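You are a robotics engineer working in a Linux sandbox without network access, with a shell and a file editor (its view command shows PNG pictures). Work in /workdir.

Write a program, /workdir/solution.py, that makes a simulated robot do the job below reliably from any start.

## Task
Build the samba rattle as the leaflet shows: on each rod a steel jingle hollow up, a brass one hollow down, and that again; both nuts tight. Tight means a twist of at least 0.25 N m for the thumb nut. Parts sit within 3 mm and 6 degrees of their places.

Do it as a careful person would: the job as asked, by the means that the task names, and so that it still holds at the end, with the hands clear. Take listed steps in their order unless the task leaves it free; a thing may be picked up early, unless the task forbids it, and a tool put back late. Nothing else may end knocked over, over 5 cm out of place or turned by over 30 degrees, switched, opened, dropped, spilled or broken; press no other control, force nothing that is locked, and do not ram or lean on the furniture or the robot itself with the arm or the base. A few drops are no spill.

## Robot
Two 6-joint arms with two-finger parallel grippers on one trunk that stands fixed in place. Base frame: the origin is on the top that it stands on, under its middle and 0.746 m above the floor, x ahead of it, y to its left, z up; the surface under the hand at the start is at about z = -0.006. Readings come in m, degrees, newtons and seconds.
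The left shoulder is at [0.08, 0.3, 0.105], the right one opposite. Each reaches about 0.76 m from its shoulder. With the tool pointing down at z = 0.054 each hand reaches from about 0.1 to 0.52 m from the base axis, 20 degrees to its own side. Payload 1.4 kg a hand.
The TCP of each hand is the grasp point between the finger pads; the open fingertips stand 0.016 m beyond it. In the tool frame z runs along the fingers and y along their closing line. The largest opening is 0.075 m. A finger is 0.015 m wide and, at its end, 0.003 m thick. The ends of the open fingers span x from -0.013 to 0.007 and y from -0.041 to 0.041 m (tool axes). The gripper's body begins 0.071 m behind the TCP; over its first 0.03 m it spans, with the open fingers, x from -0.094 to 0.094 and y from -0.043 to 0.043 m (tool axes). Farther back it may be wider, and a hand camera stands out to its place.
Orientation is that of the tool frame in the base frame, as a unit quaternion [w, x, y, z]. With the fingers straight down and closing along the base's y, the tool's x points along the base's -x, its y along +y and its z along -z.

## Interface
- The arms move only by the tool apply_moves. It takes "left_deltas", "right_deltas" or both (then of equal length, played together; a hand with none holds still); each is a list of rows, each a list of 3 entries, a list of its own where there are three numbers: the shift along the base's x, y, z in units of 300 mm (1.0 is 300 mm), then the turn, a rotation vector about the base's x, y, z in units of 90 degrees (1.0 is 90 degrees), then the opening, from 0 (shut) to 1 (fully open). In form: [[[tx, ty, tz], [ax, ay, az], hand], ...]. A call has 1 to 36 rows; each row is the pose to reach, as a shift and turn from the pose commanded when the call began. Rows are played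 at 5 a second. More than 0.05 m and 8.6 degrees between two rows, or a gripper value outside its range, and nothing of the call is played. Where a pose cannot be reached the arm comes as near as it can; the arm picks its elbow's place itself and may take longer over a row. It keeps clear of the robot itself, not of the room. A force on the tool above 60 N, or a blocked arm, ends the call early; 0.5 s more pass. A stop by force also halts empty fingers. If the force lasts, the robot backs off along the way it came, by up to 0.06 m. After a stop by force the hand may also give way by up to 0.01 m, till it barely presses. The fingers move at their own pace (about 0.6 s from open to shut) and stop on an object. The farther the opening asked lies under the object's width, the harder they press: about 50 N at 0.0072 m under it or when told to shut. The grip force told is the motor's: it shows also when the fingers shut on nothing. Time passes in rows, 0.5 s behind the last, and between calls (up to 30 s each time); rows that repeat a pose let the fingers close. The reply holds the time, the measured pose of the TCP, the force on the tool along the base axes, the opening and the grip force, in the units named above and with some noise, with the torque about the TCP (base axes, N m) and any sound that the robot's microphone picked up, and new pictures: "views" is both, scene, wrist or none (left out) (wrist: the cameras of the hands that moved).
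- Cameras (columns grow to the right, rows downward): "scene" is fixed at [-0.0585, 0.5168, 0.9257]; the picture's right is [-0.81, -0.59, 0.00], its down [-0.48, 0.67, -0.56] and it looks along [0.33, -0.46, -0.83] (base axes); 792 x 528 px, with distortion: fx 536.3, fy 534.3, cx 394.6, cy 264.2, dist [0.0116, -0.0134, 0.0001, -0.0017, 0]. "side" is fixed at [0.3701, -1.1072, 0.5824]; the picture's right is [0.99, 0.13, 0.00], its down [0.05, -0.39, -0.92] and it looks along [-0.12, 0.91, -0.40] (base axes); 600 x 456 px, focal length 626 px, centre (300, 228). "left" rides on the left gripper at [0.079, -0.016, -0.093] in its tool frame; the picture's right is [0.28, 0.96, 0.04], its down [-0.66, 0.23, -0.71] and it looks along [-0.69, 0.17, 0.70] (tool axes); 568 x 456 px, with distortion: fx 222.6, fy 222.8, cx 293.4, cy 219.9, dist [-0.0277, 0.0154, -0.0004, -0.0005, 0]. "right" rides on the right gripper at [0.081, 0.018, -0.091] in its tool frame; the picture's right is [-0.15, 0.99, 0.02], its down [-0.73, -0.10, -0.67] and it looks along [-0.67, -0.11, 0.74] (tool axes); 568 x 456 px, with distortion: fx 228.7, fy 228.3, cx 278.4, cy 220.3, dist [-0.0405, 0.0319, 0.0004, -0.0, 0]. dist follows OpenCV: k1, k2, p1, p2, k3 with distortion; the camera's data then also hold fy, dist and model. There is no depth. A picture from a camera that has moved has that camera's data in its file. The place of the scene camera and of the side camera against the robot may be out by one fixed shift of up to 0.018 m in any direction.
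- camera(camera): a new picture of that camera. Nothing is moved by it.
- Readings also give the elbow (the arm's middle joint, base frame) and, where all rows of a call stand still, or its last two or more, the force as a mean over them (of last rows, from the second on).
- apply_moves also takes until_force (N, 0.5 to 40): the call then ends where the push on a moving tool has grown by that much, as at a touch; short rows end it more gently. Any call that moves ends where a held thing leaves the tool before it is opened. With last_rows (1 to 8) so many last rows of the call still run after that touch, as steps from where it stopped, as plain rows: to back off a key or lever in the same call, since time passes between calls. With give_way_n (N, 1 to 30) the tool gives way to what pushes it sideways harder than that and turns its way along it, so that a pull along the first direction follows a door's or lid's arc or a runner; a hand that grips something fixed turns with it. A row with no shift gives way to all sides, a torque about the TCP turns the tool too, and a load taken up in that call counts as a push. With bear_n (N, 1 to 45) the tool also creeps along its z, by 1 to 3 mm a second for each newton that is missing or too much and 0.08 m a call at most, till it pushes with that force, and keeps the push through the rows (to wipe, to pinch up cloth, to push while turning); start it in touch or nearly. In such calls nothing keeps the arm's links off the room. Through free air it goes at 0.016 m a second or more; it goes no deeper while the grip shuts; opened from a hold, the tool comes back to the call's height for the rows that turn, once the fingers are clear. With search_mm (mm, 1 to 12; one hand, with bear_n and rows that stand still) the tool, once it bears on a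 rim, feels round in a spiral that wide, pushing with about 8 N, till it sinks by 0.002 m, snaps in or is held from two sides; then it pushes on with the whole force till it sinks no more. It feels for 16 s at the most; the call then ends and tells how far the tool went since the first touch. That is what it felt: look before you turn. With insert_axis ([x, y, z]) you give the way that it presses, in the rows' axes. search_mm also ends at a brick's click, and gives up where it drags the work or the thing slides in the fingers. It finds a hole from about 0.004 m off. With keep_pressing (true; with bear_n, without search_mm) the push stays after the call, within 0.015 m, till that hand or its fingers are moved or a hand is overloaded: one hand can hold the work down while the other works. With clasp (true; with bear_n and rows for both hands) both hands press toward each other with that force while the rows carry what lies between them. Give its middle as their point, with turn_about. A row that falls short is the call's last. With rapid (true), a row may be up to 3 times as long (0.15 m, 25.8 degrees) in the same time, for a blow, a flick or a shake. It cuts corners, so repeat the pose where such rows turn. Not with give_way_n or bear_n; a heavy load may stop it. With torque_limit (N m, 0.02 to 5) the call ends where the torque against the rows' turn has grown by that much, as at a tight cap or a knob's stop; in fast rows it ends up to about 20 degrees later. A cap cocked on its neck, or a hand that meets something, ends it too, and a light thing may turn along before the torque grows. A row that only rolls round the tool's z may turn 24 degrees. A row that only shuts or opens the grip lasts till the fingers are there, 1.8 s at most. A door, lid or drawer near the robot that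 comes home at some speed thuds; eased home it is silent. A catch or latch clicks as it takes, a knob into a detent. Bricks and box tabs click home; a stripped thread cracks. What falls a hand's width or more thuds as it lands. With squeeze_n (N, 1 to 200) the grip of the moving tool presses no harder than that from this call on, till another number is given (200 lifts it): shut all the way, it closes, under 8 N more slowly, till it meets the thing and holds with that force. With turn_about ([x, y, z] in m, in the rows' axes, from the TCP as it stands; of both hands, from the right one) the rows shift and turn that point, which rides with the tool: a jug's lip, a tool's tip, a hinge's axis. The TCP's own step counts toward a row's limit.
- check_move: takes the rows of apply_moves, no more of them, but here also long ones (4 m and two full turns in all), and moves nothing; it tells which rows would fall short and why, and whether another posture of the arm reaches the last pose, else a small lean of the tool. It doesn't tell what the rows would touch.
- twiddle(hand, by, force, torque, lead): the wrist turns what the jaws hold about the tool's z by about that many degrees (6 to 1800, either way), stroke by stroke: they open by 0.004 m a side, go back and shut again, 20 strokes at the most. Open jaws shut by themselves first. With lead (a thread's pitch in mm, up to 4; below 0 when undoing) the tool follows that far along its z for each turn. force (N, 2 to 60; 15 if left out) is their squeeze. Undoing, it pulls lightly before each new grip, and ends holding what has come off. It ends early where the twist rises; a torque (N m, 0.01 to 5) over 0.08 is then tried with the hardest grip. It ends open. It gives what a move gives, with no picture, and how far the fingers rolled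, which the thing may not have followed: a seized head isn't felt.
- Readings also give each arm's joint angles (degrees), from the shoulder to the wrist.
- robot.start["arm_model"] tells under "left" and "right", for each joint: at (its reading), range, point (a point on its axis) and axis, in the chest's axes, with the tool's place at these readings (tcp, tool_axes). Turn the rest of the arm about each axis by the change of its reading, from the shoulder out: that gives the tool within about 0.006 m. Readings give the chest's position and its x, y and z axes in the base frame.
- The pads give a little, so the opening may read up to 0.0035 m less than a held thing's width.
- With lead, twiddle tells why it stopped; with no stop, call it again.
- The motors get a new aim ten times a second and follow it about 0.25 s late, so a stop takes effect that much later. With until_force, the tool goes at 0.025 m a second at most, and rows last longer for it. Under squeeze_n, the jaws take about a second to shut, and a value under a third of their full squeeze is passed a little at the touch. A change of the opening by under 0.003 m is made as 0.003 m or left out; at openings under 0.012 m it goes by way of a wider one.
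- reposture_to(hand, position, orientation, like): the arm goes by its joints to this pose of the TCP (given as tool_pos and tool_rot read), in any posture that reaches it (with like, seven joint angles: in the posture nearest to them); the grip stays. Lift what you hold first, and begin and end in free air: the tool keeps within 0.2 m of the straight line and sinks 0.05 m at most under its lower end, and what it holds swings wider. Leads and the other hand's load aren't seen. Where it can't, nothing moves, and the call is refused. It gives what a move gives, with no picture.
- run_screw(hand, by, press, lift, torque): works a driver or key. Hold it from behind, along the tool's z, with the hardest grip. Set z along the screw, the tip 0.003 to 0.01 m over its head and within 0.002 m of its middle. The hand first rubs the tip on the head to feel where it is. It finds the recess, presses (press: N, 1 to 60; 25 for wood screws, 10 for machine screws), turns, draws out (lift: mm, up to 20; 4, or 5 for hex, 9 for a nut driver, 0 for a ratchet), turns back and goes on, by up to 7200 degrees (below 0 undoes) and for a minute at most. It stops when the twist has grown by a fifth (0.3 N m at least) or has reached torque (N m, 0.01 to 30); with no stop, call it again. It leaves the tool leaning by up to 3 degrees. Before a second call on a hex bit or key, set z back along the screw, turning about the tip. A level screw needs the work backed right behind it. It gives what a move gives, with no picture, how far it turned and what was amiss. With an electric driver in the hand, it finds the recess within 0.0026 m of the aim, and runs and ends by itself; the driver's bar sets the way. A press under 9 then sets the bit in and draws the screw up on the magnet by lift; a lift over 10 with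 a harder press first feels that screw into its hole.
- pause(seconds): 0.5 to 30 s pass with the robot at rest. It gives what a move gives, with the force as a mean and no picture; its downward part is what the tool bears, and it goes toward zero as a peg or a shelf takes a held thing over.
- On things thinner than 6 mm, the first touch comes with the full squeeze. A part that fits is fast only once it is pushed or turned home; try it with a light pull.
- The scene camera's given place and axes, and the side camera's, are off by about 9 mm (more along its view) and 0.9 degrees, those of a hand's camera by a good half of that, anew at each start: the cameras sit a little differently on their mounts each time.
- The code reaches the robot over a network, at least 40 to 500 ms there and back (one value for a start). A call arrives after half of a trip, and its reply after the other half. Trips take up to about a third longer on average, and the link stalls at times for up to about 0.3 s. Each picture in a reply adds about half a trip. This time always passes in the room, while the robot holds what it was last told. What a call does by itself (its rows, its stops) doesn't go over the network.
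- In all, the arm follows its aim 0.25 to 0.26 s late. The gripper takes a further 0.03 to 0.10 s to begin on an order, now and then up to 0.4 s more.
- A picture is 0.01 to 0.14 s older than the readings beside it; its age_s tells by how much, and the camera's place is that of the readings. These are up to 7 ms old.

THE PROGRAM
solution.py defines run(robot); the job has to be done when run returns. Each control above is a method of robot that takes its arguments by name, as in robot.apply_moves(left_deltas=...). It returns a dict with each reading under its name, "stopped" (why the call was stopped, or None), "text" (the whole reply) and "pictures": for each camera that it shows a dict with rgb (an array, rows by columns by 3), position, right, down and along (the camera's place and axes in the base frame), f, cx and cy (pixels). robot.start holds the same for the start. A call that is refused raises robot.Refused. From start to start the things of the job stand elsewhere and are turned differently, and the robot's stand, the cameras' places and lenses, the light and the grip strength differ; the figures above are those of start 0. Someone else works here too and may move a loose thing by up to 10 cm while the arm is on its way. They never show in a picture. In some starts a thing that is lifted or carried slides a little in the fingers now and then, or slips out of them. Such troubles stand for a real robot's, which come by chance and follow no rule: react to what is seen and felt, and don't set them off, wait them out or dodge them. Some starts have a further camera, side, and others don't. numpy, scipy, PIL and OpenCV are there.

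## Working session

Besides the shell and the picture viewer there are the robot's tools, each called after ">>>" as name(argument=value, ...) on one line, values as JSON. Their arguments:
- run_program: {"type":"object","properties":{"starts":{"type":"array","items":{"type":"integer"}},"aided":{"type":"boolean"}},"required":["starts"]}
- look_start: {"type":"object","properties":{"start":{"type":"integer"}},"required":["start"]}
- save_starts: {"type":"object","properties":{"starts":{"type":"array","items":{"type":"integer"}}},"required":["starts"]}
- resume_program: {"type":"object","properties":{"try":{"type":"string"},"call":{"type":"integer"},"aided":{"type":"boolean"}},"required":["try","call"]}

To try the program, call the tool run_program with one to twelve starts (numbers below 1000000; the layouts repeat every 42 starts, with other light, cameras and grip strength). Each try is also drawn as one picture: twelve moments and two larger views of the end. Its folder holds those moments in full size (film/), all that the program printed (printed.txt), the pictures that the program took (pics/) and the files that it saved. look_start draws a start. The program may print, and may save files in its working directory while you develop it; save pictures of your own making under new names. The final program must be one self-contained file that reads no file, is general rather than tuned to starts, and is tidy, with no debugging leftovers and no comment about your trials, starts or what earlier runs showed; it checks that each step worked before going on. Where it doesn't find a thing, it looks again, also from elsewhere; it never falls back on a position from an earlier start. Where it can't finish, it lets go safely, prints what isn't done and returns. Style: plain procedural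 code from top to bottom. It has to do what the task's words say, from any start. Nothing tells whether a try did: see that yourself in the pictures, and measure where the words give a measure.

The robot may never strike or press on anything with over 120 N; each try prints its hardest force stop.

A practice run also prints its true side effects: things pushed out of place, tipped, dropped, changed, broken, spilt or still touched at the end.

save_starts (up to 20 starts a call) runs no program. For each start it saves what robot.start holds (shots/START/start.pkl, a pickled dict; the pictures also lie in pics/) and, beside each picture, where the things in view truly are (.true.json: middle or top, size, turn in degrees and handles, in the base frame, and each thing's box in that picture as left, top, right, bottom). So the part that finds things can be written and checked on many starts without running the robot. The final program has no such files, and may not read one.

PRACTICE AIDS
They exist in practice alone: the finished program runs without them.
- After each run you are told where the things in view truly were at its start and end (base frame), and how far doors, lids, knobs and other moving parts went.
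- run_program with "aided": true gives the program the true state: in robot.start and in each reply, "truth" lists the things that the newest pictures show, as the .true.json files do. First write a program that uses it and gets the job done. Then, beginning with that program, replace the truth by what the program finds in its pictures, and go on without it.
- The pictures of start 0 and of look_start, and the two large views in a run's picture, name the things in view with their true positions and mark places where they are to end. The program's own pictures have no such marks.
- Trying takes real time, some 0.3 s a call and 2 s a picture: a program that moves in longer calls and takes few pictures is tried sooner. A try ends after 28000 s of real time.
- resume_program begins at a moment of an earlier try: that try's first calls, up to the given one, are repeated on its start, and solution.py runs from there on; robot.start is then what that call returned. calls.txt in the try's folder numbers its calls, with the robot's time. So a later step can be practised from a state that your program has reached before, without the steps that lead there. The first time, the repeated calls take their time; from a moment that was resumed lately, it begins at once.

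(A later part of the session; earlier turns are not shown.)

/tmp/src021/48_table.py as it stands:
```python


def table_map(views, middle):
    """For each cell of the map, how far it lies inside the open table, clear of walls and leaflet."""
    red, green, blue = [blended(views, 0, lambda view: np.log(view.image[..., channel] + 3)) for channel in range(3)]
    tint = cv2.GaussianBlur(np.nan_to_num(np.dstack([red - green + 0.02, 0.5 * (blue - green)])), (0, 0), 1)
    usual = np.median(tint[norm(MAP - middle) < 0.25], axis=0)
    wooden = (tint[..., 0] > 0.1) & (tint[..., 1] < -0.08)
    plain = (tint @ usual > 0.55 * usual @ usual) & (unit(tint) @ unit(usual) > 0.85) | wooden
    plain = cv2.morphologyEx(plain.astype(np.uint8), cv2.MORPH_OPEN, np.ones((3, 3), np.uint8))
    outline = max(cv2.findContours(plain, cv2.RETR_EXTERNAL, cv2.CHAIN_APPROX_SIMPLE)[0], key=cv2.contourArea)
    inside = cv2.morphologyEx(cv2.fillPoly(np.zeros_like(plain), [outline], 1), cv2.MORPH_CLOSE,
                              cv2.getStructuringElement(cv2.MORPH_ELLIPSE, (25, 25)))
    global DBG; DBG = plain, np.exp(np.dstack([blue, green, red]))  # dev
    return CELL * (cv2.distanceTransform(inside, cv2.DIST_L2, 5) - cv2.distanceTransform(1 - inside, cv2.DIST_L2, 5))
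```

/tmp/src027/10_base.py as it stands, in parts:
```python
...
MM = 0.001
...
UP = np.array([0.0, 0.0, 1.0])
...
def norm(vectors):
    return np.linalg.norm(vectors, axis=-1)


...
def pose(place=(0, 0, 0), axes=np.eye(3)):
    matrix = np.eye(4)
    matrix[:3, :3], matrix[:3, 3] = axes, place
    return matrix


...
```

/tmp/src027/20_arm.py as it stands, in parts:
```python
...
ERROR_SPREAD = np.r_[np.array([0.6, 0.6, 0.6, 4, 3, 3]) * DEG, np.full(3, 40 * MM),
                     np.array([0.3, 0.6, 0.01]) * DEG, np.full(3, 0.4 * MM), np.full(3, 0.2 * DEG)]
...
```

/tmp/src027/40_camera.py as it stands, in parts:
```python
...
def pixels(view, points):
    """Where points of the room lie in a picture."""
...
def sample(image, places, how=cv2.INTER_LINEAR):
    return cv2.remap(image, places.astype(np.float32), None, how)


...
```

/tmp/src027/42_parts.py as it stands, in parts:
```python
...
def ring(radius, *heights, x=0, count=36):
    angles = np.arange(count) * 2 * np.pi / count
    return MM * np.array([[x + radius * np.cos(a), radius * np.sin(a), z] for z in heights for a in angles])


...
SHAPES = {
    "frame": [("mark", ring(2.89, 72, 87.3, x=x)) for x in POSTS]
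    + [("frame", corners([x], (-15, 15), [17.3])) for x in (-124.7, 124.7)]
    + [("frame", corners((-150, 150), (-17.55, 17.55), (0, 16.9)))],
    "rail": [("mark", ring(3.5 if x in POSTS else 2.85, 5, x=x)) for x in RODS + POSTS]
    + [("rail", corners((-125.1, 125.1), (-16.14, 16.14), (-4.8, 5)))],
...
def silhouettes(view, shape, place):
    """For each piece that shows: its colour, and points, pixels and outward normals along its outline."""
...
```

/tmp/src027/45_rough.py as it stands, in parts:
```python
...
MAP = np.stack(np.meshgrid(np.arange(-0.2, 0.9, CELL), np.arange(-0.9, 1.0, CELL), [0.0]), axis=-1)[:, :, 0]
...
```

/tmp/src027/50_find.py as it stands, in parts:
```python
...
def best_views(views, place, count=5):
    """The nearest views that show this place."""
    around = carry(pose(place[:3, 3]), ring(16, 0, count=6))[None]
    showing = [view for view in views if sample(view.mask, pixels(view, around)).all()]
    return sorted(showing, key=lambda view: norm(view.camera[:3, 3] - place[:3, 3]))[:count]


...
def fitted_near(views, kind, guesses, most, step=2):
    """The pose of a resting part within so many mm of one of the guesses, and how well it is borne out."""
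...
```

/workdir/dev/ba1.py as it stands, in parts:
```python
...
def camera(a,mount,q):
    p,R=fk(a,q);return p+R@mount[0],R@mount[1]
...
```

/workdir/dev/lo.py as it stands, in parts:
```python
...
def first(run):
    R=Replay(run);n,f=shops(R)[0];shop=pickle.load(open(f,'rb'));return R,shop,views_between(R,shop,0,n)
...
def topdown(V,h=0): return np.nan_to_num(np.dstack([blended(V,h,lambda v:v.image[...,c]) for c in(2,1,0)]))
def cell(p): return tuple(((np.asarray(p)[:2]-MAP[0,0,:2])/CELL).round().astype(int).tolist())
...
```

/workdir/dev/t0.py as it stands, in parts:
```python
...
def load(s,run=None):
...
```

```bash
cd /workdir && cat dev/replay.py dev/find_eval.py; sed -n 1,30p runs/027_start147/notes.txt | cut -c1-120; cat src/70_work.py
```

```text
import pickle,glob,cv2,numpy as np,sys,os
sys.path.insert(0,'/workdir/dev')
from mont import mont
np.set_printoptions(precision=2,suppress=True,linewidth=200)
def source(extra=()):
    return ''.join(open(f).read() for f in sorted(glob.glob('/workdir/src/*.py'))+list(extra))
class End(BaseException): pass
class Replay:
    class Refused(Exception): pass
    def __init__(s,run):
        s.dir=f'/workdir/runs/{run}';s.L=pickle.load(open(s.dir+'/log.pkl','rb'));s.i=0
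        for c in('left','right','scene','side'):
            fs=sorted(glob.glob(f'{s.dir}/pics/*_{c}.png'),key=lambda f:int(os.path.basename(f).split('_')[0]))
            ps=[r['pictures'][c] for _,_,r in s.L if c in r['pictures']]
            for p,f in zip(ps[::-1],fs[::-1]):p['file']=f
        s.start=s.get(0)
    def get(s,i):
        r=dict(s.L[i][2]);r['pictures']={c:{**p,'rgb':cv2.imread(p['file'])[...,::-1].copy()} for c,p in r['pictures'].items() if 'file' in p};return r
    def __getattr__(s,name):
        if name.startswith('__'): raise AttributeError(name)
        def f(**kw):
            if name=='check_move' and (s.i+1>=len(s.L) or s.L[s.i+1][0]!=name): return dict(text='',stopped=None,pictures={})
            s.i+=1
            while s.i<len(s.L) and name!='check_move' and s.L[s.i][0]=='check_move': s.i+=1
            if s.i>=len(s.L) or s.L[s.i][0]!=name: raise End(s.i)
            if 'refused' in s.L[s.i][2]: raise s.Refused(s.L[s.i][2]['refused'])
            return s.get(s.i)
        return f
exec(open('/workdir/dev/lo.py').read())
out=[]
for s in list(range(42))[int(sys.argv[1])::2]:
    runs=[os.path.basename(d) for d in sorted(glob.glob(f'/workdir/runs/*_start{s}')) if os.path.exists(d+'/shop55.pkl')]
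    if not runs: continue
    R,shop,V=first(runs[-1])
    for k in ('nut','sleeve'):
        for place in candidates(V,k,shop.table>-25*MM)[:7]:
            near=best_views(V,place)
            if not near: continue
            p,su=settle(near,k,place)
            e=np.mean([on_edges(v,SHAPES[k],p) for v in near])
            true=any(apart(p,q.place)<8*MM for q in shop.loose if q.kind==k)
            out.append((s,k,true,su,e,p[:3,3]/MM))
pickle.dump(out,open(f'/tmp/fe{sys.argv[1]}.pkl','wb'))
55 frame [292.78 209.34  -0.06  -0.02   0.02  12.06] 0.71
55 find steel [193.79 453.16  24.88] 0 0.86
55 find steel [270.64 443.89  24.72] 1 0.86
55 find steel [115.97 461.39  24.66] 0 0.75
55 find steel [202.47 532.32  25.17] 0 0.87
55 find steel [123.79 542.22  23.62] 0 0.75
55 find steel [279.95 525.12  24.92] 0 0.8
55 find brass [ 371.74 -125.19   17.49] 1 0.75
55 find brass [ 295.43 -141.78   17.86] 0 0.72
55 find brass [ 447.87 -109.09   17.52] 1 0.79
55 find brass [278.82 -63.78  17.89] 1 0.75
55 find brass [355.23 -46.94  17.98] 1 0.76
55 find brass [432.02 -30.87  18.05] 0 0.8
55 find sleeve [81.84 61.51 21.54] 0 0.82
55 find sleeve [ 51.41 588.95  21.66] 0 0.41
55 find sleeve [ 50.78 589.58  21.13] 0 0.4
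55 find sleeve [ 51.37 588.97  21.62] 0 0.41
55 find sleeve [ 51.64 588.71  21.85] 0 0.41
55 find sleeve [ 35.85 603.82  22.65] 0 0.21
55 find sleeve [ 50.74 589.59  21.12] 0 0.4
55 find sleeve [ 51.41 588.95  21.66] 0 0.41
55 find rail [224.22 196.39  18.53] 0 0.75
55 find nut [126.5  102.35   9.54] 0 0.81
55 find nut [505.16  68.7    9.95] 0 0.79
55 checkpoint
55 PLAN steel 0 left (0, 0, 0.0)
58 part [ 0.43  0.78  0.26 -0.07 -0.29 -0.5 ] 0.82
61 part [-0.32  0.16 -0.56  0.13 -0.37  0.08] 0.7
62 gripped 42.6 57.5 [0.65 0.   6.42]
66 held [ 0.04  0.07 -0.67  0.25  0.27 -0.07] 0.2 0.79


# ---------------------------------------------------------------- close looks

SLIDES = np.arange(-10, 10.1, 0.5) * MM    # how far a part may have slid in the fingers


def see_part(arm, part, most):
    """Look at a loose part again and correct its place by up to so many mm. Gives how well it was seen."""
    view = look(arm)
    place, support = fitted_near([view], part.kind, [part.place], most, 1)
    note("part", step_between(part.place, place) * SHOW, round(support, 2))  # dev
    sketch(view, (part.kind, place))  # dev
    if support > 0.25:
        part.place = place
    return support


def see_held(job, view):
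    """Find how the part sits in the fingers, and blank it out of the view."""
    inner = SimpleNamespace(**{**vars(view), "mask": hand_mask(view, holding=True)})
    shape, gripped = SHAPES[job.kind], view.tool @ job.first_grasp
    across = unit(np.cross(gripped[:3, 3] - view.camera[:3, 3], view.tool[:3, 1]))
    guesses = [(0, gripped)]
    for tilt in (0, -8, 8, -16, 16):
        tipped = gripped @ pose(axes=rot([0, tilt * DEG, 0]))
        guesses.append((0.13 if tilt else 0.03, searched([inner], shape, [tipped], SLIDES[:, None] * across)))
    unmoved = on_edges(inner, shape, view.tool @ job.grasp)    # a clearer look before counts as long as it still fits
    best = max(0.15, unmoved + np.clip((job.clearness - unmoved) / 2, 0, 0.15))
    for doubt, guess in guesses:
        slide = 1 * MM + 0.4 * norm(guess[:3, 3] - gripped[:3, 3])
        spread = np.array([slide, 0.25 * MM, slide, 0.5 * DEG, 2 * DEG, (15 if job.kind == "nut" else 0.5) * DEG])
        place, support = fitted([inner], shape, guess, spread)
        worth = on_edges(inner, shape, place) - doubt
        if support > 0.2 and worth > best:
            best, job.clearness, job.grasp = worth, worth, inverse(view.tool) @ place
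    note("held", step_between(job.first_grasp, job.grasp) * SHOW, round(lean(view.tool @ job.grasp) / DEG, 1), round(best, 2))  # dev
    sketch(view, (job.kind, view.tool @ job.grasp))  # dev
    outline = pixels(view, carry(view.tool @ job.grasp, np.clip(BODIES[job.kind], -0.08, 0.13)))
    cv2.fillConvexPoly(view.mask, cv2.convexHull(outline.round().astype(np.int32)), 0)


def see_on_pin(views, frame, kind, x, seat):
    """The pose of a part that should be on the pin at x, at its seat or higher up, or None."""
    guess = frame @ pose([x * MM, 0, seat])
    near, heights = best_views(views, guess) or views, np.arange(-1, (PIN_TOP[kind] - MOUTH[kind] - seat) / MM)
    guess = searched(near, SHAPES[kind], [raised(guess, up * MM) for up in heights[1::3]], corners(*[(-1, 0, 1)] * 3))
    place, support = fitted(near, SHAPES[kind], guess, leeway(0.3, 1.5, 2, 15 if kind == "nut" else 0.5))
    note("on pin", step_between(frame @ pose([x * MM, 0, seat]), place) * SHOW, round(support, 2))  # dev
    sketch(views[-1], (kind, place))  # dev
    return place if support > 0.25 else None


def check_seat(shop, views):
    """Make sure that the newest part is down on its pin."""
    part, frame = shop.built[-1], seek_frame(shop, views)
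    place = see_on_pin(views, frame, part.kind, part.place[0, 3] / MM, part.place[2, 3])
    require(place is not None, "it is not on the frame")
    require((inverse(frame @ part.place) @ place)[2, 3] < (8 if part.kind == "sleeve" else 4) * MM, "it is not down")


def look_over(shop, closely=False):
    """Pictures of the whole table. A hand that holds something only looks from where it is."""
    views = [look(arm) for arm in shop.arms if holding(arm)]
    for arm in shop.arms:
        if not holding(arm):
            rise(arm)
            park(shop, arm.other)
            arm.grip, arm.load = FULL_OPENING, np.zeros((0, 4))
            travel(shop, arm, SURVEY[0])
            views += sweep(arm, closely)
    return views


# ---------------------------------------------------------------- taking and fitting parts

# Where a part is tried on its pin: in mm along the camera's view, and across it at the rail's far end.
PECKS = MM * np.array([[0, 0], [0, 1.5], [-1.2, 0], [0, -1.5], [1.2, 0], [0, 0], [-1.2, 1.5], [1.2, -1.5], [-2.4, 0],
                       [2.4, 0], [0, 2.8], [-1.2, -1.5], [1.2, 1.5], [0, -2.8], [-3.6, 0], [3.6, 0]])
BLUR = 0.6 * MM    # a held part looks this much nearer than it is


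def close_on(job, place, press=0):
    """Grip the part that is at this pose, and note its pose in the tool frame."""
    arm = job.arm
    set_grip(arm, WIDTH[job.kind] - 8 * MM, press)
    require(holding(arm), "the fingers closed on nothing")
    job.grasp = job.first_grasp = inverse(tool_now(arm)) @ place
    job.grasp[1, 3] = job.clearness = 0
    note("gripped", round(arm.opening / MM, 1), arm.reply[arm.side + "_grip_force"], job.grasp[:3, 3] / MM)  # dev


def take(shop, job):
    """Pick the part up. Beside one that lies flat, the fingertips press lightly on the table."""
    arm, part, kind = job.arm, job.part, job.kind
    pitch = pitch_for(job.take[2])
    flat = norm(grip_point(kind, part.place, pitch) - UP * HELD_AT[kind]) > 0.1 * MM
    arm.grip = WIDTH[kind] + 30 * MM
    come_over(shop, arm, job.take, job.take[2, 3] + 50 * MM)
    if see_part(arm, part, 12) < 0.33:
        shop.empty.append(part.place)
        raise RuntimeError("it is not where it was")
    arm.grip = WIDTH[kind] + 13 * MM
    job.take = pose(part.place[:3, 3] - carry(job.take, job.within)) @ job.take
    straight(arm, raised(job.take, clearing(kind)))
    bring(arm, job.within, part.place[:3, 3] + UP * clearing(kind), 2 * MM)
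    require(apart(tool_now(arm), job.take) < 4 * MM, "the hand did not get over it")
    straight(arm, raised(job.take, 3 * MM * flat), 6 * MM)
    require(tool_now(arm)[2, 3] < job.take[2, 3] + (8 + 3 * flat) * MM, "the fingers met something")
    see_part(arm, part, 3)
    bring(arm, job.within, part.place[:3, 3] + UP * 3 * MM * flat, 1 * MM)
    if flat:
        straight(arm, raised(tool_now(arm), -4 * MM), 3 * MM, press=2.5)
    close_on(job, tilted(part.place[:3, 3], bearing_of(tool_now(arm)), job.slant - pitch), 2.5 * flat)
    shop.loose = [other for other in shop.loose if other is not part]
    if kind in ("rail", "frame"):
        arm.load = columns_of(kind, np.eye(4))[::4]
        arm.load[:, :3] = carry(job.grasp, arm.load[:, :3])
    rise(arm)


def gauge(shop, job, along=4, across=3):
    """Measure the held part and the pin's tip. The rail hides the frame, except in a wide look."""
    require(holding(job.arm), "it slipped out of the fingers")
    view = look(job.arm)
    see_held(job, view)
    blur = BLUR * (job.kind != "rail") * np.clip(1 + job.slant / (45 * DEG), 0, 1)
    job.mouth = carry(job.grasp, [blur, 0, MOUTH[job.kind]])
    if job.kind != "rail" or along > 4:
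        job.frame = find_frame(shop, [view], [shop.frame], along, across)
    job.tip = carry(job.frame, [job.x * MM, 0, PIN_TOP[job.kind]])
    return view


def depth_on_pin(job):
    return job.tip[2] - carry(tool_now(job.arm), job.mouth)[2]


def tipping(job):
    """How far the part has turned in the fingers."""
    return lean(inverse(job.first_grasp) @ job.grasp)


def hovering(job, gap):
    """The tool pose that has the held part level, with its hole this far over the pin."""
    bearing = bearing_of(job.leave)
    if job.kind == "rail":
        bearing += wrapped(2 * (heading(job.frame[:3, 0]) - bearing)) / 2
    upright = (job.grasp if job.kind == "rail" or tipping(job) > 4 * DEG else job.first_grasp)[:3, 2]
    for extra in np.arange(0, 16, 2) * DEG:
        tool = hand_pose(job.tip + UP * gap, job.mouth, bearing, pitch_for(upright) + extra)
        if job.kind == "rail" or joints_for(job.arm, tool) is not None:
            break
    return tool


def line_up(shop, job, aside, turn):
    """Bring the hole close over the pin's tip, or this far aside of where the tip is seen."""
    arm = job.arm
    for _ in range(4):
        tool = gauge(shop, job).tool
        levers = jacobian(arm, arm.joints, job.mouth)
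        target = job.tip + aside + levers[:3, 1] / levers[2, 1] * 4 * MM
        miss = target - carry(tool, job.mouth)
        skew = wrapped(2 * (heading(job.frame[:3, 0]) + turn - heading((tool @ job.grasp)[:3, 0]))) / 2
        skew *= job.kind == "rail"
        note("miss", miss / MM, round(skew / DEG, 2))  # dev
        if norm(miss[:2]) < 0.6 * MM and abs(miss[2]) < 2 * MM and abs(skew) < 0.25 * DEG:
            return
        if abs(skew) > 0.15 * DEG:
            nudge(arm, skew / levers[5, 5] * np.eye(6)[5])
        bring(arm, job.mouth, target, 0.4 * MM)
    require(norm(miss[:2]) < 3 * MM, "the hand does not get over the pin")


def sight_past_rail(shop, job):
    """Hold the rail aside for a look at the frame."""
    aside = rot(UP * bearing_of(job.leave)) @ [-95 * MM, -55 * MM * np.sign(job.arm.mount[1, 3]), 45 * MM]
    straight(job.arm, raised(job.leave, 45 * MM))
    straight(job.arm, pose(aside) @ job.leave)
    gauge(shop, job, 100, 8)
    straight(job.arm, hovering(job, 20 * MM))


def thread_on(shop, job):
    """Get the pin's tip into the held part's hole, by light pecks."""
    arm, planned, error = job.arm, shop.frame, np.zeros(3)
    ahead = rot(UP * bearing_of(job.leave))
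    standing_back = np.clip(job.slant / DEG - 24, 0, 20) * 2.5 * MM    # or a pitched camera looks over the frame
    come_over(shop, arm, pose(-standing_back * ahead[:, 0]) @ job.leave, CARRY_HEIGHT)
    for count, (along, across) in enumerate(PECKS):
        if job.kind == "rail" and count % 5 == 0:
            sight_past_rail(shop, job)
        elif count == 0:
            gauge(shop, job, 100, 8)
        require(apart(shop.frame, planned) < 14 * MM, "the frame has moved")
        require(tipping(job) < 14 * DEG, "it has tipped in the fingers")
        if depth_on_pin(job) < -12 * MM or lean(tool_now(arm) @ job.grasp) > 6 * DEG:
            straight(arm, hovering(job, 11 * MM))
        line_up(shop, job, error + ahead @ [along, across / 2, 0], across / (212 * MM))
        sink(arm, job.mouth, 10 * MM - error[2] - depth_on_pin(job))
        ray = job.tip - gauge(shop, job).camera[:3, 3]
        note("sunk", (job.tip - carry(tool_now(arm), job.mouth)) @ ahead / MM, arm.reply[arm.side + "_ft_force"])  # dev
        if depth_on_pin(job) > 5 * MM:
            return
        if job.kind != "rail":    # a touch at an unexpected height shows that the distance was misjudged
            error = -0.5 * np.clip(depth_on_pin(job), -2 * MM, 2 * MM) * unit(ray) / min(unit(ray)[2], -0.6)
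        sink(arm, job.mouth, -5 * MM)
    raise RuntimeError("it did not go on")


def slide_down(job):
    """Lower the threaded part along its pin, with small hops where it catches."""
    arm = job.arm
    bottom = raised(tool_now(arm), depth_on_pin(job) - DEPTH[job.kind])
    for hop in range(12):
        aside = pose(rot(UP * 2.4 * hop) @ [0.4 * MM * np.sqrt(hop), 0, 0])
        if hop:
            straight(arm, aside @ at_height(bottom, tool_now(arm)[2, 3] + 3 * MM), press=0)
        straight(arm, aside @ bottom, 6 * MM, press=1)
        note("down", (job.tip - carry(tool_now(arm), job.mouth)) / MM, arm.reply[arm.side + "_ft_force"])  # dev
        if depth_on_pin(job) > DEPTH[job.kind] - 3.5 * MM or not holding(arm):
            return
    require(job.kind != "rail", "it catches on the posts")


def let_go(arm, width):
    """Open the fingers and rise. What is still held high up is first lowered until it meets something."""
    if holding(arm) and tool_now(arm)[2, 3] > CARRY_HEIGHT - 15 * MM:
        straight(arm, at_height(tool_now(arm), 25 * MM), until_force=8)
    set_grip(arm, width + 13 * MM)
    arm.load = np.zeros((0, 4))
    rise(arm, 45 * MM)


def put_down(shop, job, tool, place):
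    """Bring the held part down to a place on the table or on a peg, with the tool in the pose for that."""
    arm = job.arm
    come_over(shop, arm, tool, tool[2, 3] + 40 * MM)
    straight(arm, raised(tool, 20 * MM))
    require(holding(arm), "it slipped out of the fingers")
    centre, spot = job.grasp[:3, 3], place[:3, 3]
    for along in PECKS[:, 0] if on_peg(job.kind, place) else [0]:
        bring(arm, centre, spot + rot(UP * bearing_of(tool)) @ [along, 0, 15 * MM], 0.4 * MM)
        straight(arm, raised(tool_now(arm), -16 * MM), 4 * MM, press=0)
        note("back", (carry(tool_now(arm), centre) - spot) / MM)  # dev
        if carry(tool_now(arm), centre)[2] < spot[2] + 3 * MM:
            return


def succeeds(what, step, *arguments):
    """Do a step, and say what went wrong if it fails."""
    try:
        step(*arguments)
    except RuntimeError as trouble:
        print(f"{what}: {trouble}")
        note("TROUBLE", trouble)  # dev
        return False
    return True


def put_on(shop, job):
    thread_on(shop, job)
    slide_down(job)


def deliver(shop, job):
    """Bring a part down on its pin, from another side if need be, or else back to where it was."""
    take(shop, job)
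    for attempt in range(3):
        if succeeds(job.kind, put_on, shop, job):
            return
        require(holding(job.arm), "it has to be found again")
        rise(job.arm, 45 * MM)
        shop.failed.append((job.arm, job.leave))
        succeeds("frame", seek_frame, shop, look_over(shop))
        job.leave = best_stance(shop, job, on_pin(shop, job.kind, job.x), job.lift, 40, job.within)[1]
        if job.leave is None or tipping(job) > 10 * DEG:
            break
    put_down(shop, job, job.take, job.part.place)
    raise RuntimeError("it was put back")


def receive(job, offered):
    """Close in on a part that the other hand holds out, and grip it."""
    part = SimpleNamespace(kind=job.kind, place=offered)
    for gap, most in (22 * MM, 8), (0, 3):
        require(holding(job.arm.other), "it slipped out of the fingers")
        see_part(job.arm, part, most)
        part.place = pose(np.clip((part.place - offered)[:3, 3], -5 * MM, 5 * MM)) @ offered
        straight(job.arm, part.place @ hand_pose(UP * gap, job.within, 0, 0), 6 * MM)
    close_on(job, part.place)


def hand_over(shop, first, second):
    """Pass a part from hand to hand, so that the second one has it the other way up. Gives the job that holds it."""
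    giver, taker = first.arm, second.arm
    offered = tilted([0.27, 0, 0.28], giver.mirror * np.pi / 2, -np.pi / 2)
    tools = (offered @ pose(axes=rot(UP * giver.mirror * np.pi / 2)) @ inverse(first.grasp),
             offered @ hand_pose(UP * 50 * MM, second.within, 0, 0))
    taker.grip = WIDTH[first.kind] + 25 * MM
    for arm, tool, roll in zip((giver, taker), tools, (90, 0)):
        joints = joints_for(arm, tool, np.array([22, -18, 135, -25, 22, roll]) * DEG)
        require(joints is not None, "the hands cannot meet")
        travel(shop, arm, joints)
        arm.rest = joints
    job = second if succeeds(first.kind, receive, second, offered) else first
    free = job.arm.other
    set_grip(free, WIDTH[job.kind] + 25 * MM)
    straight(free, tool_now(free) @ pose(-UP * 50 * MM))
    free.rest = FOLDED
    park(shop, free)
    job.arm.rest = FOLDED
    return job


def turn_over(shop, part):
    """Lay a part that is upside down on a bare place, the right way up."""
    first = plan_move(shop, part, None, 0, np.pi + PITCHES[:3])
    require(first.arm, "no hand can take it")
    first.leave, first.target = first.take, part.place
    second = SimpleNamespace(arm=first.arm.other, kind=part.kind, part=part, slant=0, within=UP * 10 * MM, leave=None)
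    for place in free_places(shop, part):
        if second.leave is None:
            second.target = at_height(place, max(place[2, 3], 6 * MM))
            second.leave = best_stance(shop, second, second.target, clearing(part.kind), 3, second.within)[1]
    require(second.leave is not None, "there is no place to lay it")
    take(shop, first)
    job = hand_over(shop, first, second)
    put_down(shop, job, job.leave, job.target)


def lay_ready(shop, part, x=None):
    """Lay a part where and how it can be fitted on the pin at x, or the frame where both hands can work on it."""
    if lean(part.place) > 112 * DEG:
        return turn_over(shop, part)
    slants = PITCHES[:3] if part.kind == "frame" else PITCHES
    grips = (0, -85 * MM, 85 * MM) if part.kind == "rail" else [0]
    require(any(plan_move(shop, part, None, 0, slants, grip).arm for grip in grips), "no hand can take it")
    for place in free_places(shop, part):
        if x is None or plan_fitting(shop, SimpleNamespace(kind=part.kind, place=place), x).cost < 8:
            job = min((plan_move(shop, part, place, clearing(part.kind), slants, grip) for grip in grips),
                      key=lambda plan: plan.cost)
            if job.arm:
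                note("LAY", part.kind, job.arm.side, job.dbg, place[:3, 3] / MM)  # dev
                take(shop, job)
                return put_down(shop, job, job.leave, place)
    raise RuntimeError("no hand can take it to a better place")


def clear_away(shop):
    """Take both hands off the work, the one that is higher first."""
    for arm in sorted(shop.arms, key=lambda arm: -tool_now(arm)[2, 3]):
        if holding(arm):
            let_go(arm, arm.opening)
        arm.rest = FOLDED
        park(shop, arm)


def add_part(shop, kind, pins, seat):
    """Put a loose part of this kind on one of the pins, and tell on which."""
    for _ in range(8):
        job, parts = next_job(shop, kind, pins), in_turn(shop, kind)
        if job is None:
            if parts:
                succeeds(kind, lay_ready, shop, parts[0], pins[0])
                clear_away(shop)
            views = look_over(shop, closely=not parts)
        else:
            note("PLAN", kind, job.x, job.arm.side, job.dbg)  # dev
            delivered = succeeds(kind, deliver, shop, job)
            let_go(job.arm, WIDTH[kind])
            shop.built.append(SimpleNamespace(kind=kind, place=pose([job.x * MM, 0, seat])))
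            if delivered and succeeds(kind, check_seat, shop, [look(job.arm)]):
                return job.x
            views = look_over(shop)
            if succeeds(kind, check_seat, shop, views):
                return job.x
            shop.built.pop()
            shop.failed.append((job.arm, job.take))
        take_stock(shop, views)
        checkpoint(shop)  # dev
    raise RuntimeError(f"a {kind} could not be fitted")
```

```bash
cd /workdir && cat dev/lo.py dev/mont.py; cat > /tmp/t1.py <<'EOF'
exec(open('/workdir/dev/lo.py').read())
R,shop,V=first('027_start147')
p=pose([0.0514,0.589,0.0217])
near=best_views(V,p,8)
ims=[]
for v in near:
    pl,su=fitted_near([v],'sleeve',[p],12)
    print(v.arm.side,v.camera[:3,3],norm(v.camera[:3,3]-p[:3,3]).round(2),pl[:3,3]/MM,round(su,2))
    c=pixels(v,p[:3,3]).astype(int)
    im=np.clip(v.image,0,255).astype(np.uint8)[...,::-1].copy()
    im=cv2.copyMakeBorder(im,40,40,40,40,0)[c[1]:c[1]+80,c[0]:c[0]+80]
    im=cv2.resize(im,None,fx=4,fy=4,interpolation=cv2.INTER_CUBIC)
    for col,pts,px,n in silhouettes(v,SHAPES['sleeve'],p):
        for q in px: cv2.circle(im,tuple(((q-c+40+0.5)*4).astype(int)),1,(0,255,255),-1)
    ims.append(im)
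cv2.imwrite('/tmp/a.png',np.hstack(ims))
for a in shop.arms: print(a.errors/ERROR_SPREAD)
EOF
python /tmp/t1.py
```

```text
# helpers: views of a recorded survey / look_over
exec(open('/workdir/dev/t0.py').read())
def shops(R): return sorted((int(os.path.basename(f)[4:-4]),f) for f in glob.glob(R.dir+'/shop*.pkl'))
def views_between(R,shop,a,b):
    V=[]
    for i in range(a,b+1):
        r=R.L[i][2]
        if 'left_tool_pos' in r:
            for arm in shop.arms: take_readings(arm,r)
        for arm in shop.arms:
            if arm.side in r['pictures']: V.append(make_view(arm,R.get(i)['pictures'][arm.side]));V[-1].call=i
    return V
def first(run):
    R=Replay(run);n,f=shops(R)[0];shop=pickle.load(open(f,'rb'));return R,shop,views_between(R,shop,0,n)
def last(run):
    R=Replay(run);(a,_),(n,f)=shops(R)[-2:];shop=pickle.load(open(f,'rb'));return R,shop,views_between(R,shop,a+1,n)
def topdown(V,h=0): return np.nan_to_num(np.dstack([blended(V,h,lambda v:v.image[...,c]) for c in(2,1,0)]))
def cell(p): return tuple(((np.asarray(p)[:2]-MAP[0,0,:2])/CELL).round().astype(int).tolist())
SHOW=np.repeat([1e3,1/DEG],3)
def sketch(*a): pass
_s=open('/workdir/dev/sk.py').read();exec(_s[_s.index('def getview'):_s.index('if __name__')])
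cv2.setNumThreads(1)
def keeps_clear(*a): return True
import sys,cv2,numpy as np
def mont(ims,cols,out,scale=1.0,labels=None):
    ims=[cv2.resize(i,None,fx=scale,fy=scale,interpolation=cv2.INTER_CUBIC if scale>1 else cv2.INTER_AREA) for i in ims]
    H=max(i.shape[0] for i in ims);W=max(i.shape[1] for i in ims)
    rows=(len(ims)+cols-1)//cols
    M=np.zeros((rows*H,cols*W,3),np.uint8)
    for k,i in enumerate(ims):
        i=i.copy()
        if labels: cv2.putText(i,str(labels[k]),(3,14),0,0.45,(0,255,255),1)
        M[k//cols*H:k//cols*H+i.shape[0],k%cols*W:k%cols*W+i.shape[1]]=i
    cv2.imwrite(out,M)
if __name__=='__main__':
    cols=int(sys.argv[1]);sc=float(sys.argv[2]);fs=sys.argv[3:]
    crop=None
    if ',' in fs[0]: crop=list(map(int,fs.pop(0).split(',')))
    ims=[cv2.imread(f) for f in fs]
    if crop: ims=[i[crop[1]:crop[3],crop[0]:crop[2]] for i in ims]
    mont(ims,cols,'/tmp/a.png',sc,[f.split('/')[-1][:-4] for f in fs])
left [0.38 0.28 0.31] 0.53 [ 51.27 589.1   21.52] 0.82
right [ 0.18 -0.15  0.27] 0.79 [ 50.75 588.87  21.68] 0.18
right [ 0.13 -0.19  0.26] 0.82 [ 51.4 589.   21.7] 0.0
[ 0.7   0.64  1.08  0.05  1.06  0.35  0.07 -0.12  0.06 -0.44 -2.21 -0.01 -0.95 -0.08 -0.71  0.76  0.09  0.03]
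[ 0.99 -0.09  1.04 -0.29 -0.09  0.67  0.03 -0.12  0.11  0.93 -0.98  0.02 -0.57  1.08 -3.08  0.87 -0.54 -0.4 ]
```

View /tmp/a.png

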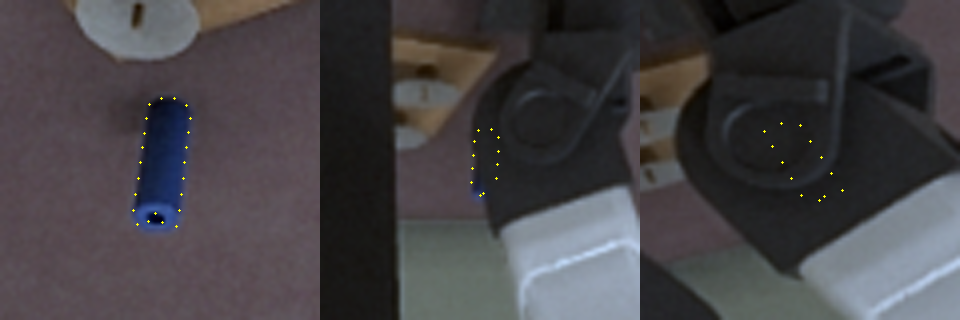

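```bash
cd /workdir && cat > /tmp/t2.py <<'EOF'
exec(open('/workdir/dev/lo.py').read())
R,shop,V=first('027_start147')
def cover(V):
    G=MAP[::5,::5]+UP*0.02
    n=np.zeros(G.shape[:2])
    for v in V:
        ok=np.ones(G.shape[:2],bool)
        for o in ring(16,0,count=6):
            ok&=sample(v.mask,pixels(v,G+o))>0
        n+=ok&(norm(G-v.camera[:3,3])<0.5)
    return n
n=cover(V)
top=topdown(V).clip(0,255).astype(np.uint8)
im=cv2.applyColorMap((np.clip(n,0,5)*50).astype(np.uint8),cv2.COLORMAP_JET)
im=cv2.resize(im,top.shape[1::-1],interpolation=cv2.INTER_NEAREST)
import json
for f in glob.glob('/workdir/shots/*/pics/*.true.json'):
    for t in json.load(open(f)) if isinstance(json.load(open(f)),list) else json.load(open(f)).get('things',[]):
        if any(k in t.get('name','') for k in('sleeve','nut','jingle')):
            cv2.circle(im,cell(t.get('middle') or t.get('top')),2,(255,255,255),-1)
cv2.circle(top,cell([0.058,0.59]),8,(0,255,255),1)
print(MAP.shape,MAP[0,0],MAP[-1,-1])
for v in V: print(v.arm.side,v.camera[:3,3],v.camera[:3,2])
cv2.imwrite('/tmp/a.png',np.hstack([top,im]))
EOF
python /tmp/t2.py; cat src/48_table.py
```

```text
def read_map(cells, points):
    """A map's values at rows of points."""
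    return sample(cells, ((points - MAP[0, 0])[..., :2] / CELL).clip(0, [540, 940]))


def depth_inside(region, gaps):
    """How far each cell lies inside a region, once gaps of so many cells in it are closed."""
    region = cv2.morphologyEx(region, cv2.MORPH_CLOSE, cv2.getStructuringElement(cv2.MORPH_ELLIPSE, (gaps, gaps)))
    return CELL * (cv2.distanceTransform(region, cv2.DIST_L2, 5) - cv2.distanceTransform(1 - region, cv2.DIST_L2, 5))


def roughness(view):
    shade = np.log(cv2.GaussianBlur(view.image, (0, 0), 1.2) + 10)
    return cv2.morphologyEx(shade, cv2.MORPH_GRADIENT, np.ones((3, 3))).max(axis=2)


def bare_map(views):
    """For each cell of the map, how far it is from anything that lies on the table."""
    rough = np.nan_to_num(blended(views, 4 * MM, roughness), nan=1)
    smooth = rough < max(0.055, 2 * np.percentile(rough[MIDDLE], 30))
    patches = cv2.connectedComponents(smooth.astype(np.uint8), connectivity=4)[1]
    return depth_inside((patches == np.bincount(patches[smooth & MIDDLE]).argmax()).astype(np.uint8), 5) + 3 * MM


def table_map(views):
    """For each cell of the map, how far it lies inside the open table, clear of walls and leaflet."""
    red, green, blue = [blended(views, 0, lambda view: np.log(view.image[..., channel] + 3)) for channel in range(3)]
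    tint = cv2.GaussianBlur(np.nan_to_num(np.dstack([red - green + 0.02, 0.5 * (blue - green)])), (0, 0), 1)
    bare = bare_map(views) > 4 * MM
    usual = np.median(tint[bare & MIDDLE], axis=0)
    wooden = (tint[..., 0] > 0.1) & (tint[..., 1] < -0.08)
    by_robot = np.all(np.abs(MAP - [0.055, 0, 0]) < [0.1, 0.43, 1], axis=-1)
    plain = (tint @ usual > 0.55 * usual @ usual) & (unit(tint) @ unit(usual) > 0.85) | wooden | bare | by_robot
    plain = cv2.morphologyEx(plain.astype(np.uint8), cv2.MORPH_OPEN, np.ones((3, 3), np.uint8))
    outline = max(cv2.findContours(plain, cv2.RETR_EXTERNAL, cv2.CHAIN_APPROX_SIMPLE)[0], key=cv2.contourArea)
    return depth_inside(cv2.fillPoly(np.zeros_like(plain), [outline], 1), 25)Traceback (most recent call last):
  File "/tmp/t2.py", line 20, in <module>
    cv2.circle(im,cell(t.get('middle') or t.get('top')),2,(255,255,255),-1)
                  ~~~~^^^^^^^^^^^^^^^^^^^^^^^^^^^^^^^^^
  File "<string>", line 18, in cell
IndexError: too many indices for array: array is 0-dimensional, but 1 were indexed
```

View /tmp/a.png

```text
The path /tmp/a.png does not exist. Please provide a valid path.
```

```bash
cd /workdir && head -c 700 shots/21/pics/*scene.true.json; echo; cat dev/truths.py | head -30
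```

```text
{"time_s": 0.0, "things": [{"name": "rattle frame", "centre": [0.295, 0.21, 0.04], "size": [0.37, 0.037, 0.089], "yaw": -78.0, "tilt": 0, "foot_top_z": [-0.004, 0.085], "box": [426, 217, 532, 366]}, {"name": "steel jingle", "centre": [0.131, 0.542, 0.018], "size": [0.044, 0.042, 0.005], "yaw": 75.0, "tilt": 0, "foot_top_z": [0.016, 0.021], "box": [506, 150, 526, 163]}, {"name": "steel jingle", "centre": [0.208, 0.533, 0.018], "size": [0.044, 0.042, 0.005], "yaw": 74.0, "tilt": 0, "foot_top_z": [0.016, 0.021], "box": [534, 166, 554, 180]}, {"name": "steel jingle", "centre": [0.285, 0.526, 0.018], "size": [0.044, 0.042, 0.005], "yaw": 69.0, "tilt": 0, "foot_top_z": [0.016, 0.021], "box": [564,
import json,glob,pickle,sys,numpy as np
def truth(s):
    seen={}
    for f in glob.glob(f'/workdir/shots/{s}/pics/*.true.json'):
        for t in json.load(open(f))['things']:
            seen[(t['name'],tuple(t.get('centre',t.get('top'))))]=t
    return list(seen.values())
if __name__=='__main__':
  for s in list(range(20,46))+[84,85]:
    T=truth(s)
    o=f'{s}: '
    for n in ('steel jingle','brass jingle'):
        c=np.array([t['centre'] for t in T if t['name']==n]); o+=f"{n[:2]}{len(c)} {c.mean(0)[0]:.2f},{c.mean(0)[1]:.2f} | "
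    for t in T:
        if 'jingle' not in t['name']: o+=f"{t['name'].split()[-1]} {t['centre'][0]:.2f},{t['centre'][1]:.2f} "+(f"y{t['yaw']:.0f}" if 'slee' not in t['name'] else f"t{t['tilt']}")+' | '
    print(o)
```

```bash
cd /workdir && sed -i "s/t.get('middle') or t.get('top')/t.get('centre') or t.get('top')/" /tmp/t2.py && python /tmp/t2.py | head -16
```

```text
(950, 550, 3) [-0.2 -0.9  0. ] [0.9 1.  0. ]
left [0.31 0.27 0.21] [ 0.59  0.14 -0.8 ]
right [ 0.33 -0.28  0.21] [ 0.62 -0.1  -0.78]
left [0.22 0.27 0.28] [ 0.69  0.13 -0.71]
left [0.2  0.28 0.25] [ 0.52  0.54 -0.66]
left [0.38 0.28 0.31] [-0.33  0.34 -0.88]
left [ 0.17 -0.    0.31] [ 0.32  0.39 -0.86]
left [0.17 0.08 0.25] [ 0.77  0.03 -0.63]
left [0.11 0.19 0.26] [ 0.53 -0.57 -0.63]
left [0.19 0.15 0.27] [-0.25 -0.67 -0.7 ]
left [0.34 0.13 0.34] [-0.27 -0.17 -0.95]
left [0.39 0.35 0.34] [-0.15 -0.27 -0.95]
left [0.26 0.44 0.28] [ 0.35 -0.65 -0.67]
left [0.24 0.25 0.28] [ 0.62 -0.43 -0.66]
left [0.3  0.19 0.27] [ 0.42  0.68 -0.6 ]
left [0.11 0.27 0.26] [ 0.71  0.15 -0.69]
```

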